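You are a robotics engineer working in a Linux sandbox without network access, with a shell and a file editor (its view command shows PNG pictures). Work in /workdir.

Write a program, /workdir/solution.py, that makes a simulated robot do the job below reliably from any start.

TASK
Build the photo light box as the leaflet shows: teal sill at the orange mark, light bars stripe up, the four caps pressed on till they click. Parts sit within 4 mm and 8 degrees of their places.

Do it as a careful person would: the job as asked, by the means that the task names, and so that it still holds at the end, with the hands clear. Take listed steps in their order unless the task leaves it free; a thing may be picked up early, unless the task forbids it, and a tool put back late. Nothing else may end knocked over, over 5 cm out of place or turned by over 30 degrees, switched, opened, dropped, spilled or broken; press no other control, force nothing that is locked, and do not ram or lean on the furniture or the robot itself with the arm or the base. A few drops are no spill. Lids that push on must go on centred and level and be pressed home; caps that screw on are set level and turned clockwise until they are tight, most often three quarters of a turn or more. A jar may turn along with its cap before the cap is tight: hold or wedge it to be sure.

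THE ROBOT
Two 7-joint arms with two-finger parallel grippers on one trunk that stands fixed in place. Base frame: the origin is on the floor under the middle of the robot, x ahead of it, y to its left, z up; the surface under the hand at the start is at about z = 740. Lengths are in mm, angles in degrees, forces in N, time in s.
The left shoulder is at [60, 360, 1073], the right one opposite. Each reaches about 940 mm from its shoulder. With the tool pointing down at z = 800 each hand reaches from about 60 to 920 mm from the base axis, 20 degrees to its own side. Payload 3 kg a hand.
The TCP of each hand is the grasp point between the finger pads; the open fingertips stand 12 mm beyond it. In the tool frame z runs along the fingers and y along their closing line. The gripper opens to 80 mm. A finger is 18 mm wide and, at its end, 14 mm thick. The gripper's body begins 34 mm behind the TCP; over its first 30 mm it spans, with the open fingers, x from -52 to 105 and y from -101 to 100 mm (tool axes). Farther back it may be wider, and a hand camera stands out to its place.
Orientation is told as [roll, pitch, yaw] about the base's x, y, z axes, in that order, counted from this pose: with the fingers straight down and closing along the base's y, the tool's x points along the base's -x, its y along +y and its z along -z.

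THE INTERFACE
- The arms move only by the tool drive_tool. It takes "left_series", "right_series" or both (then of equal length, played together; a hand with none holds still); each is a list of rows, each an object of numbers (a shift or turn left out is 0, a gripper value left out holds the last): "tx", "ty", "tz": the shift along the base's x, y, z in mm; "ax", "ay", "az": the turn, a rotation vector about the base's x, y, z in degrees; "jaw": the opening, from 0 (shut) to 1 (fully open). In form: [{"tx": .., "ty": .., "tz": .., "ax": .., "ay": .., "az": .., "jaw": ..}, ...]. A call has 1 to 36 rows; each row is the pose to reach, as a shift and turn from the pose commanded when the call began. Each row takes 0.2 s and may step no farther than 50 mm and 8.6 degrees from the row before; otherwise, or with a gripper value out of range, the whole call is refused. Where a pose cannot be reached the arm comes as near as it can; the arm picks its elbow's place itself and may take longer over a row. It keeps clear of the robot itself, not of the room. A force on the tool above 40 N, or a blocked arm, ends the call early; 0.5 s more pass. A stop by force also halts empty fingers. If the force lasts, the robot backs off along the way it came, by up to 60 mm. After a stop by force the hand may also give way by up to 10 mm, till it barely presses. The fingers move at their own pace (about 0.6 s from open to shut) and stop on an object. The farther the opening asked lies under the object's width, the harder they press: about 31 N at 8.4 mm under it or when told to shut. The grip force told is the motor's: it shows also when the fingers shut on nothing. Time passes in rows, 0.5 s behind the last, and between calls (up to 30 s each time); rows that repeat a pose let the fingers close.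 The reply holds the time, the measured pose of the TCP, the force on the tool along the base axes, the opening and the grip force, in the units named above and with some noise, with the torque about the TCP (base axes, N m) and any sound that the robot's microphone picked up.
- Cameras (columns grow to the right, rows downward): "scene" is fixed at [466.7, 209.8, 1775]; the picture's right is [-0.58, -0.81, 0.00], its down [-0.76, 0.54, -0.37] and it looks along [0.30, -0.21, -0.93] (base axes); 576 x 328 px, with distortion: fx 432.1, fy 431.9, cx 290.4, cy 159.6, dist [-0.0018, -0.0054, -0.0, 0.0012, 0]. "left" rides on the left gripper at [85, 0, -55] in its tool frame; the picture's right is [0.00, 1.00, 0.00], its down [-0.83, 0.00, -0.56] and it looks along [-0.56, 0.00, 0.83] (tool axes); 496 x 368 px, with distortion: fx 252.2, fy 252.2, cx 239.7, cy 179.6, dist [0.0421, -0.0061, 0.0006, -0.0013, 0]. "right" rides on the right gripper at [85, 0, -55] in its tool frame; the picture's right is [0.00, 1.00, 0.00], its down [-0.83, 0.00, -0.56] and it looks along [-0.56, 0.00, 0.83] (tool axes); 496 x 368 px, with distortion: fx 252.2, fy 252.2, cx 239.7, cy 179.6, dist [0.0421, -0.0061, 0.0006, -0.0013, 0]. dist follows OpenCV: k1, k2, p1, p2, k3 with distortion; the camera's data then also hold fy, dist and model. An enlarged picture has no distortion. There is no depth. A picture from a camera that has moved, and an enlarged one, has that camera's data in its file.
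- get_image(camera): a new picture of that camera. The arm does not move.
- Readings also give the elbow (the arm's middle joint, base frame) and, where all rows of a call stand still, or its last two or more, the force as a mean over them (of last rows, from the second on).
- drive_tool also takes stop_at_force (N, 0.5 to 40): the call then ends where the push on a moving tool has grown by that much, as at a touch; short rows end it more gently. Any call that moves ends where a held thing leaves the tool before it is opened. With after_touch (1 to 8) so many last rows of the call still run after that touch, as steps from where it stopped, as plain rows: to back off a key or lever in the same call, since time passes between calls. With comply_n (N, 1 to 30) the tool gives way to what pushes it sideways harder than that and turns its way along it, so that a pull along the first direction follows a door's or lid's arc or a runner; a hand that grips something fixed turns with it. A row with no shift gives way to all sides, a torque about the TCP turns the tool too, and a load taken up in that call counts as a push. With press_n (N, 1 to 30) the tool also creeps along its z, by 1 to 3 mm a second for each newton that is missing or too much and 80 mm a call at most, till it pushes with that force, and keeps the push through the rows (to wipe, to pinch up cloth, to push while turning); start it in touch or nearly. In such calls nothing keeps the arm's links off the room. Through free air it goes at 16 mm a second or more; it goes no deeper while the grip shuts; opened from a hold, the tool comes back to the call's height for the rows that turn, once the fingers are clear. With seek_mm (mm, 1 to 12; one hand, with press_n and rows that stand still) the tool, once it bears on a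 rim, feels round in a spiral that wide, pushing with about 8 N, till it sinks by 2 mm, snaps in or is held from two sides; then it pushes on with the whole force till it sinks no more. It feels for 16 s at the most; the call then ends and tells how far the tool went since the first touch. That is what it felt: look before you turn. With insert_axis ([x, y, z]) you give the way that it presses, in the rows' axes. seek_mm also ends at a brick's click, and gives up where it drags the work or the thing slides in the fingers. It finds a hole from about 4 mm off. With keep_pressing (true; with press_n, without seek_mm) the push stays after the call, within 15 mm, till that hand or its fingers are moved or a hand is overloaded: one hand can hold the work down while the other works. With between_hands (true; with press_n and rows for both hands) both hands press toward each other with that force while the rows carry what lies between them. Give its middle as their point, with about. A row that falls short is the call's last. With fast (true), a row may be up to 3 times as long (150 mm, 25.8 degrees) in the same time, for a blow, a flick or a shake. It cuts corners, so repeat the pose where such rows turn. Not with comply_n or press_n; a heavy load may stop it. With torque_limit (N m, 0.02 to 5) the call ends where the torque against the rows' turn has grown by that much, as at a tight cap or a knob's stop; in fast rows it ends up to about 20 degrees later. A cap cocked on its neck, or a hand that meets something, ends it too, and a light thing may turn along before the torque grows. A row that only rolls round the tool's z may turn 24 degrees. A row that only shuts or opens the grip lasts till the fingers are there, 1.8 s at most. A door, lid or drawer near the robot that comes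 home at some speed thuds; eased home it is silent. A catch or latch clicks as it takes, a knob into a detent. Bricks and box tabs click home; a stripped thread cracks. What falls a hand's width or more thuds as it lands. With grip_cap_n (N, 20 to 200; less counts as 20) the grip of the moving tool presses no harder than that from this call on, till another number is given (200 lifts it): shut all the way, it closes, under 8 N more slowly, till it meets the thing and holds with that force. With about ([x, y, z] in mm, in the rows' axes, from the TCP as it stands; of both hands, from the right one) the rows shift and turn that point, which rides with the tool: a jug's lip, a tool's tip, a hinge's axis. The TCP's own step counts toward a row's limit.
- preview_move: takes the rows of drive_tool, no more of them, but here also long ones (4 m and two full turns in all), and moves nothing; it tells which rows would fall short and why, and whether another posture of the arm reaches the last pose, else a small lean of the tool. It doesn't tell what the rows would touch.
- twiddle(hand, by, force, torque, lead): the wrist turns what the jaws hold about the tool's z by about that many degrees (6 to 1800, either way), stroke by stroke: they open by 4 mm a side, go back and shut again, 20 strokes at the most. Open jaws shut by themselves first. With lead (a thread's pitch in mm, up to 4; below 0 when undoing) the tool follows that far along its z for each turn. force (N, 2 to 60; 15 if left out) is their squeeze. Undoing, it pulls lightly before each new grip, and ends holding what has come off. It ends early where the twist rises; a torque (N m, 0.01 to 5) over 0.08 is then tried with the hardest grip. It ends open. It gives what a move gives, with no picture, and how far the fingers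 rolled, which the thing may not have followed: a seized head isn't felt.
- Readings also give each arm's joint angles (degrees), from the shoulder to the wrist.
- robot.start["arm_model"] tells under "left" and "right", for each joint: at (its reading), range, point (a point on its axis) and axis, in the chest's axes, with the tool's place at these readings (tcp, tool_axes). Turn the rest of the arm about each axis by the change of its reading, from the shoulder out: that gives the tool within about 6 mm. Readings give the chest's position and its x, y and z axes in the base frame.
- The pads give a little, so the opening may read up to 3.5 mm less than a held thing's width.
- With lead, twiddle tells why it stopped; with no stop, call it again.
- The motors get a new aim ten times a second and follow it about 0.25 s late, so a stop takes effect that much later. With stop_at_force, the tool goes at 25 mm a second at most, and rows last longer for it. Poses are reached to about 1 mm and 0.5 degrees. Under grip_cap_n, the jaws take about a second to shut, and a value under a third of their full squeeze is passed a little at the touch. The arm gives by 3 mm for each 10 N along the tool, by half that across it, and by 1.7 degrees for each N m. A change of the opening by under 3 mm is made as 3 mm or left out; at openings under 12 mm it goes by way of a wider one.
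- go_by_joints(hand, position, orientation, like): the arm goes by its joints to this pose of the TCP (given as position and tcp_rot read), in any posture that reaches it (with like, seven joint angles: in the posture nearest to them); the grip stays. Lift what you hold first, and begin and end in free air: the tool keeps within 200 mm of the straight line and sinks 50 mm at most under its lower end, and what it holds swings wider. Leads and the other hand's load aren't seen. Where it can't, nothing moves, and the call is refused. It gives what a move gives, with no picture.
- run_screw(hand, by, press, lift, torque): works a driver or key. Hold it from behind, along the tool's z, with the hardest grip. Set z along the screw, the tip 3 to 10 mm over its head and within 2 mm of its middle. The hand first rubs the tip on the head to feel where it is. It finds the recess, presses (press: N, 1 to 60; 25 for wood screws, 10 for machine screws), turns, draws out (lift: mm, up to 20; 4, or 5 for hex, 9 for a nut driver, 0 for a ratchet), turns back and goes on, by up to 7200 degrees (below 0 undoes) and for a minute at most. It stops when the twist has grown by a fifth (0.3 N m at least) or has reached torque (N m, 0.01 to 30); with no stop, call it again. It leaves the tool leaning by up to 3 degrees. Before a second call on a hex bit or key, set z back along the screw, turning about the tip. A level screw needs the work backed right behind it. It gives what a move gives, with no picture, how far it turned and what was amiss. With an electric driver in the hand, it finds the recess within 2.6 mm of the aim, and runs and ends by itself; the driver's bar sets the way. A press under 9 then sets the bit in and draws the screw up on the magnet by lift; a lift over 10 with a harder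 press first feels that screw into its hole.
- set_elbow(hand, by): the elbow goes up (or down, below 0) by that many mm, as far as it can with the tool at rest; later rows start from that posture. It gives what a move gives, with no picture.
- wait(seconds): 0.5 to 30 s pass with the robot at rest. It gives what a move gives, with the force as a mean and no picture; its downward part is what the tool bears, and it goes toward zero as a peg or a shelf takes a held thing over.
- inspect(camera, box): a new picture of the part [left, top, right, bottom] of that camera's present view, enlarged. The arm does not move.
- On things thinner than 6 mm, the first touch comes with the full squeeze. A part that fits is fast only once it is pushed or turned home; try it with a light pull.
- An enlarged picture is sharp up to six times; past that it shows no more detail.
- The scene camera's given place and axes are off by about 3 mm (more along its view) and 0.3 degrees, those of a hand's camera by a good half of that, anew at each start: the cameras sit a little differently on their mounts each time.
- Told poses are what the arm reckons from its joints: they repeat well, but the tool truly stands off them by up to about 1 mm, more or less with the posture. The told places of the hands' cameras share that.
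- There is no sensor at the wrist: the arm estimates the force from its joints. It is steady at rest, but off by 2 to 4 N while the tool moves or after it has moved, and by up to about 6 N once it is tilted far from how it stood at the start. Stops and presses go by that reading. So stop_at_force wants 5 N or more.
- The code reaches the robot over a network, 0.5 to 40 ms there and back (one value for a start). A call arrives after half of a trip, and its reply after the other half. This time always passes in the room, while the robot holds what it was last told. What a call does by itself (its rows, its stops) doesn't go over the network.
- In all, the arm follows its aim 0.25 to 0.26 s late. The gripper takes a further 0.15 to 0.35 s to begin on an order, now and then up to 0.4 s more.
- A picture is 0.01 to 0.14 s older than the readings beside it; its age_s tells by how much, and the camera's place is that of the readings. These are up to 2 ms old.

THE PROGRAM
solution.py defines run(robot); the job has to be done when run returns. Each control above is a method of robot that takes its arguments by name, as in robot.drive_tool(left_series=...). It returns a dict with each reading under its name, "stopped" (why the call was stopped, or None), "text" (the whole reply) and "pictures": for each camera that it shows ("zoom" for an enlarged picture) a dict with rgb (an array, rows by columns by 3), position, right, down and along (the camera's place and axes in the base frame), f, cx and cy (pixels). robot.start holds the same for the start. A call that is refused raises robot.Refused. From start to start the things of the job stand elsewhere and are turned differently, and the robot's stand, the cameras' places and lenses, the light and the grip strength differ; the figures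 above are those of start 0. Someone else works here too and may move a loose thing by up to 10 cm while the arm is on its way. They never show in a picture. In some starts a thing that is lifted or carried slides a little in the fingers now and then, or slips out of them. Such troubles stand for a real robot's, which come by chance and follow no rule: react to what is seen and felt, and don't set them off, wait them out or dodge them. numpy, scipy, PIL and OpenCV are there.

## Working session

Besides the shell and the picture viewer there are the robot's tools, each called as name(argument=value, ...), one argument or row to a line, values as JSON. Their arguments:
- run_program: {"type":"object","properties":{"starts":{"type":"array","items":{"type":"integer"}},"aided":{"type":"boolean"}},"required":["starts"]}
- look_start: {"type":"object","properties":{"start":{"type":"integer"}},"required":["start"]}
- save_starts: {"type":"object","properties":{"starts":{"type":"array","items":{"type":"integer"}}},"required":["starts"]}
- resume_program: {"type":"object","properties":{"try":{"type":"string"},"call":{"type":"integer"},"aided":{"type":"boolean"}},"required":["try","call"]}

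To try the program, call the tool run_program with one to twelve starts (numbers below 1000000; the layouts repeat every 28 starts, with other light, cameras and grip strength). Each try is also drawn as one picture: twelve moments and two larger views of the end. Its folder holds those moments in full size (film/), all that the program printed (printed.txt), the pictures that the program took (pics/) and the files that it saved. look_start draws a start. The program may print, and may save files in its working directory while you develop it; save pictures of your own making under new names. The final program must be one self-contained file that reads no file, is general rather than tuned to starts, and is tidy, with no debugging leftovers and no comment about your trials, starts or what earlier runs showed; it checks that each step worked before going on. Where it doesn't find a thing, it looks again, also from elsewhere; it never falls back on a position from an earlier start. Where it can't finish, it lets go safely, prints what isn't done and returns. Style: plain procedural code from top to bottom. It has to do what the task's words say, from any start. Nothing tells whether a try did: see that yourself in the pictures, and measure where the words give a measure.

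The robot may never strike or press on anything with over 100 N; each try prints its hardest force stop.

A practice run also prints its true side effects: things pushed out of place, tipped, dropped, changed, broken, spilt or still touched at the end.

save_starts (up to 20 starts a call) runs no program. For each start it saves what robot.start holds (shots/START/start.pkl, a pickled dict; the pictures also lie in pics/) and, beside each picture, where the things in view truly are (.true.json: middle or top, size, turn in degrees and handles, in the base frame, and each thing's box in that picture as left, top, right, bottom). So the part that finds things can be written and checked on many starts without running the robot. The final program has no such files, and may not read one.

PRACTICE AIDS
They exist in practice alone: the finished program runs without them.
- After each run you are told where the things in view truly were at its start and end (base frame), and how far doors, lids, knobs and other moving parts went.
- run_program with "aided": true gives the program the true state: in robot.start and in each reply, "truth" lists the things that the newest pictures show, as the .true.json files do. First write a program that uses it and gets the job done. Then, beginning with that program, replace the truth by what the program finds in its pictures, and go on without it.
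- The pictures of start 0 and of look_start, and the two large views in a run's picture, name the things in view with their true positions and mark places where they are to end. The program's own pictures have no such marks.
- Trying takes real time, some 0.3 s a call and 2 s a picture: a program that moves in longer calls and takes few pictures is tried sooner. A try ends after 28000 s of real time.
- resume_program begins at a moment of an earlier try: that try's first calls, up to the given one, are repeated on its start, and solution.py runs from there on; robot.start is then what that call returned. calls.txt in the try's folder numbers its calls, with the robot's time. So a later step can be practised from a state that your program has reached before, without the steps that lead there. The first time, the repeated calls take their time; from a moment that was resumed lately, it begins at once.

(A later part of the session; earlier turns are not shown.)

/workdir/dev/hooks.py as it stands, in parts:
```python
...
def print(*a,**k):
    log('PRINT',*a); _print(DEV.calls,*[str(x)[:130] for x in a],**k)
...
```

View /tmp/caps2.png

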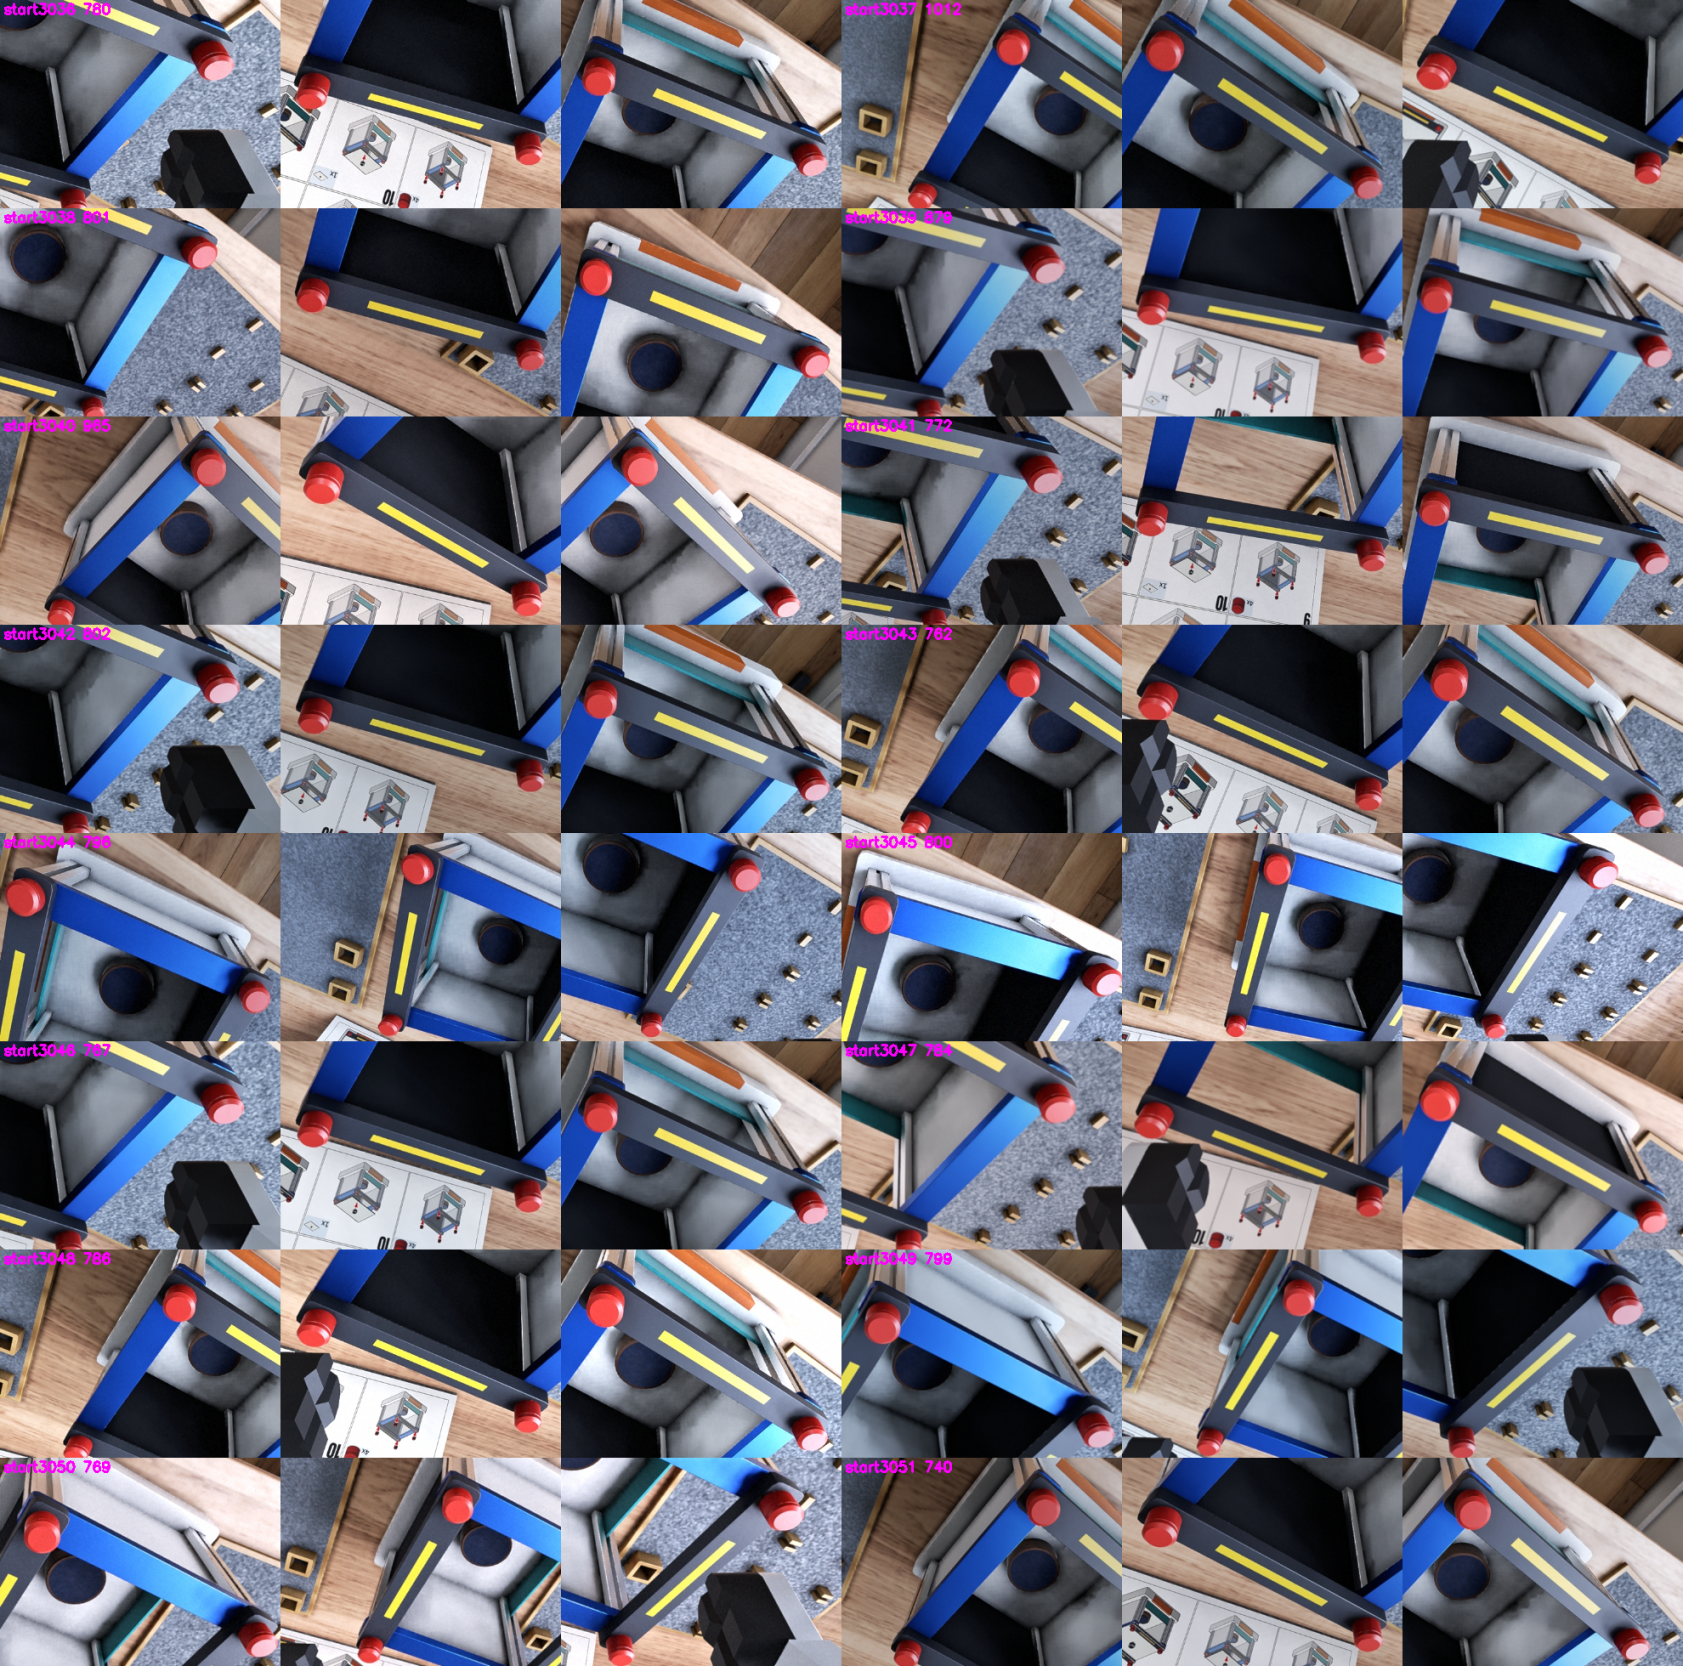

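```bash
cd /workdir; python3 - <<'E'
import cv2,glob,os,numpy as np
fs=sorted(glob.glob('runs/083_start3040/pics/*.png'),key=lambda f:int(os.path.basename(f).split('_')[0]))
out=[]
for f in fs[::-1]:
    im=cv2.resize(cv2.imread(f),(496,368)); h=cv2.cvtColor(im,cv2.COLOR_BGR2HSV)
    if ((h[...,0]>82)&(h[...,0]<95)&(h[...,1]>110)&(h[...,2]>50)).sum()>900:
        cv2.putText(im,os.path.basename(f),(4,16),0,0.55,(255,0,255),2); out.append(im)
    if len(out)==3: break
print(len(fs),fs[-1]); cv2.imwrite('/tmp/sill.png',np.hstack(out))
E
```

```text
261 runs/083_start3040/pics/996_zoom.png
```

View /tmp/sill.png

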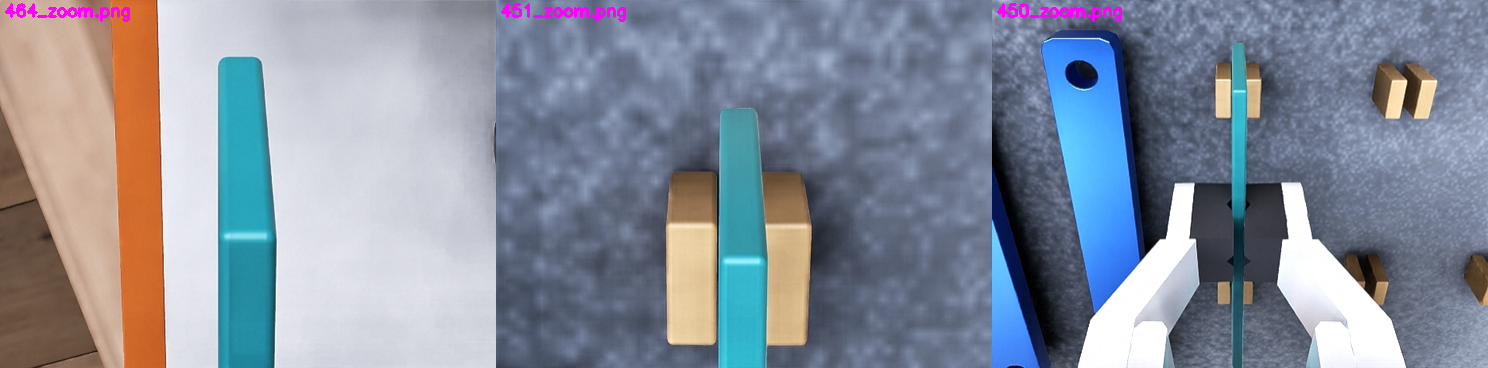

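```bash
cd /workdir; python3 - <<'E'
import cv2,glob,os,numpy as np
n=lambda f:int(os.path.basename(f).split('_')[0])
fs=sorted(glob.glob('runs/083_start3040/pics/*.png'),key=n)
sel=[f for f in fs if n(f)>464][:5]+[f for f in fs if 955<n(f)<966][:3]
out=[]
for f in sel:
    im=cv2.resize(cv2.imread(f),(496,368)); cv2.putText(im,os.path.basename(f),(4,16),0,0.55,(255,0,255),2); out.append(im)
out+=[out[0]*0]*(8-len(out))
cv2.imwrite('/tmp/sill2.png',np.vstack([np.hstack(out[:4]),np.hstack(out[4:])]))
E
```

```text
(no output)
```

View /tmp/sill2.png

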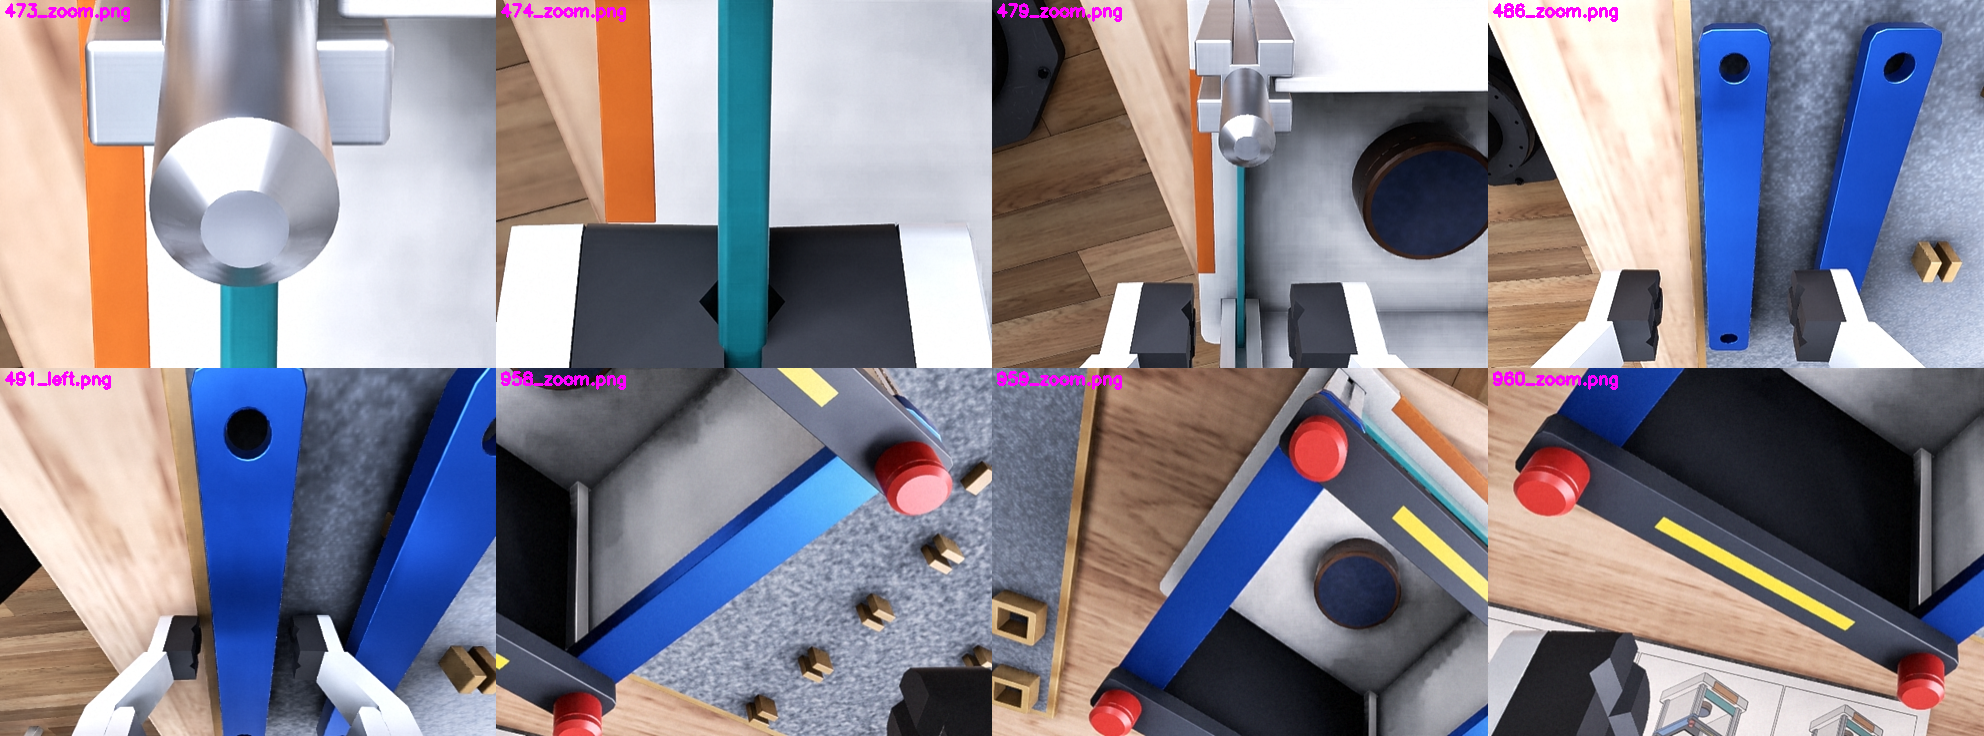

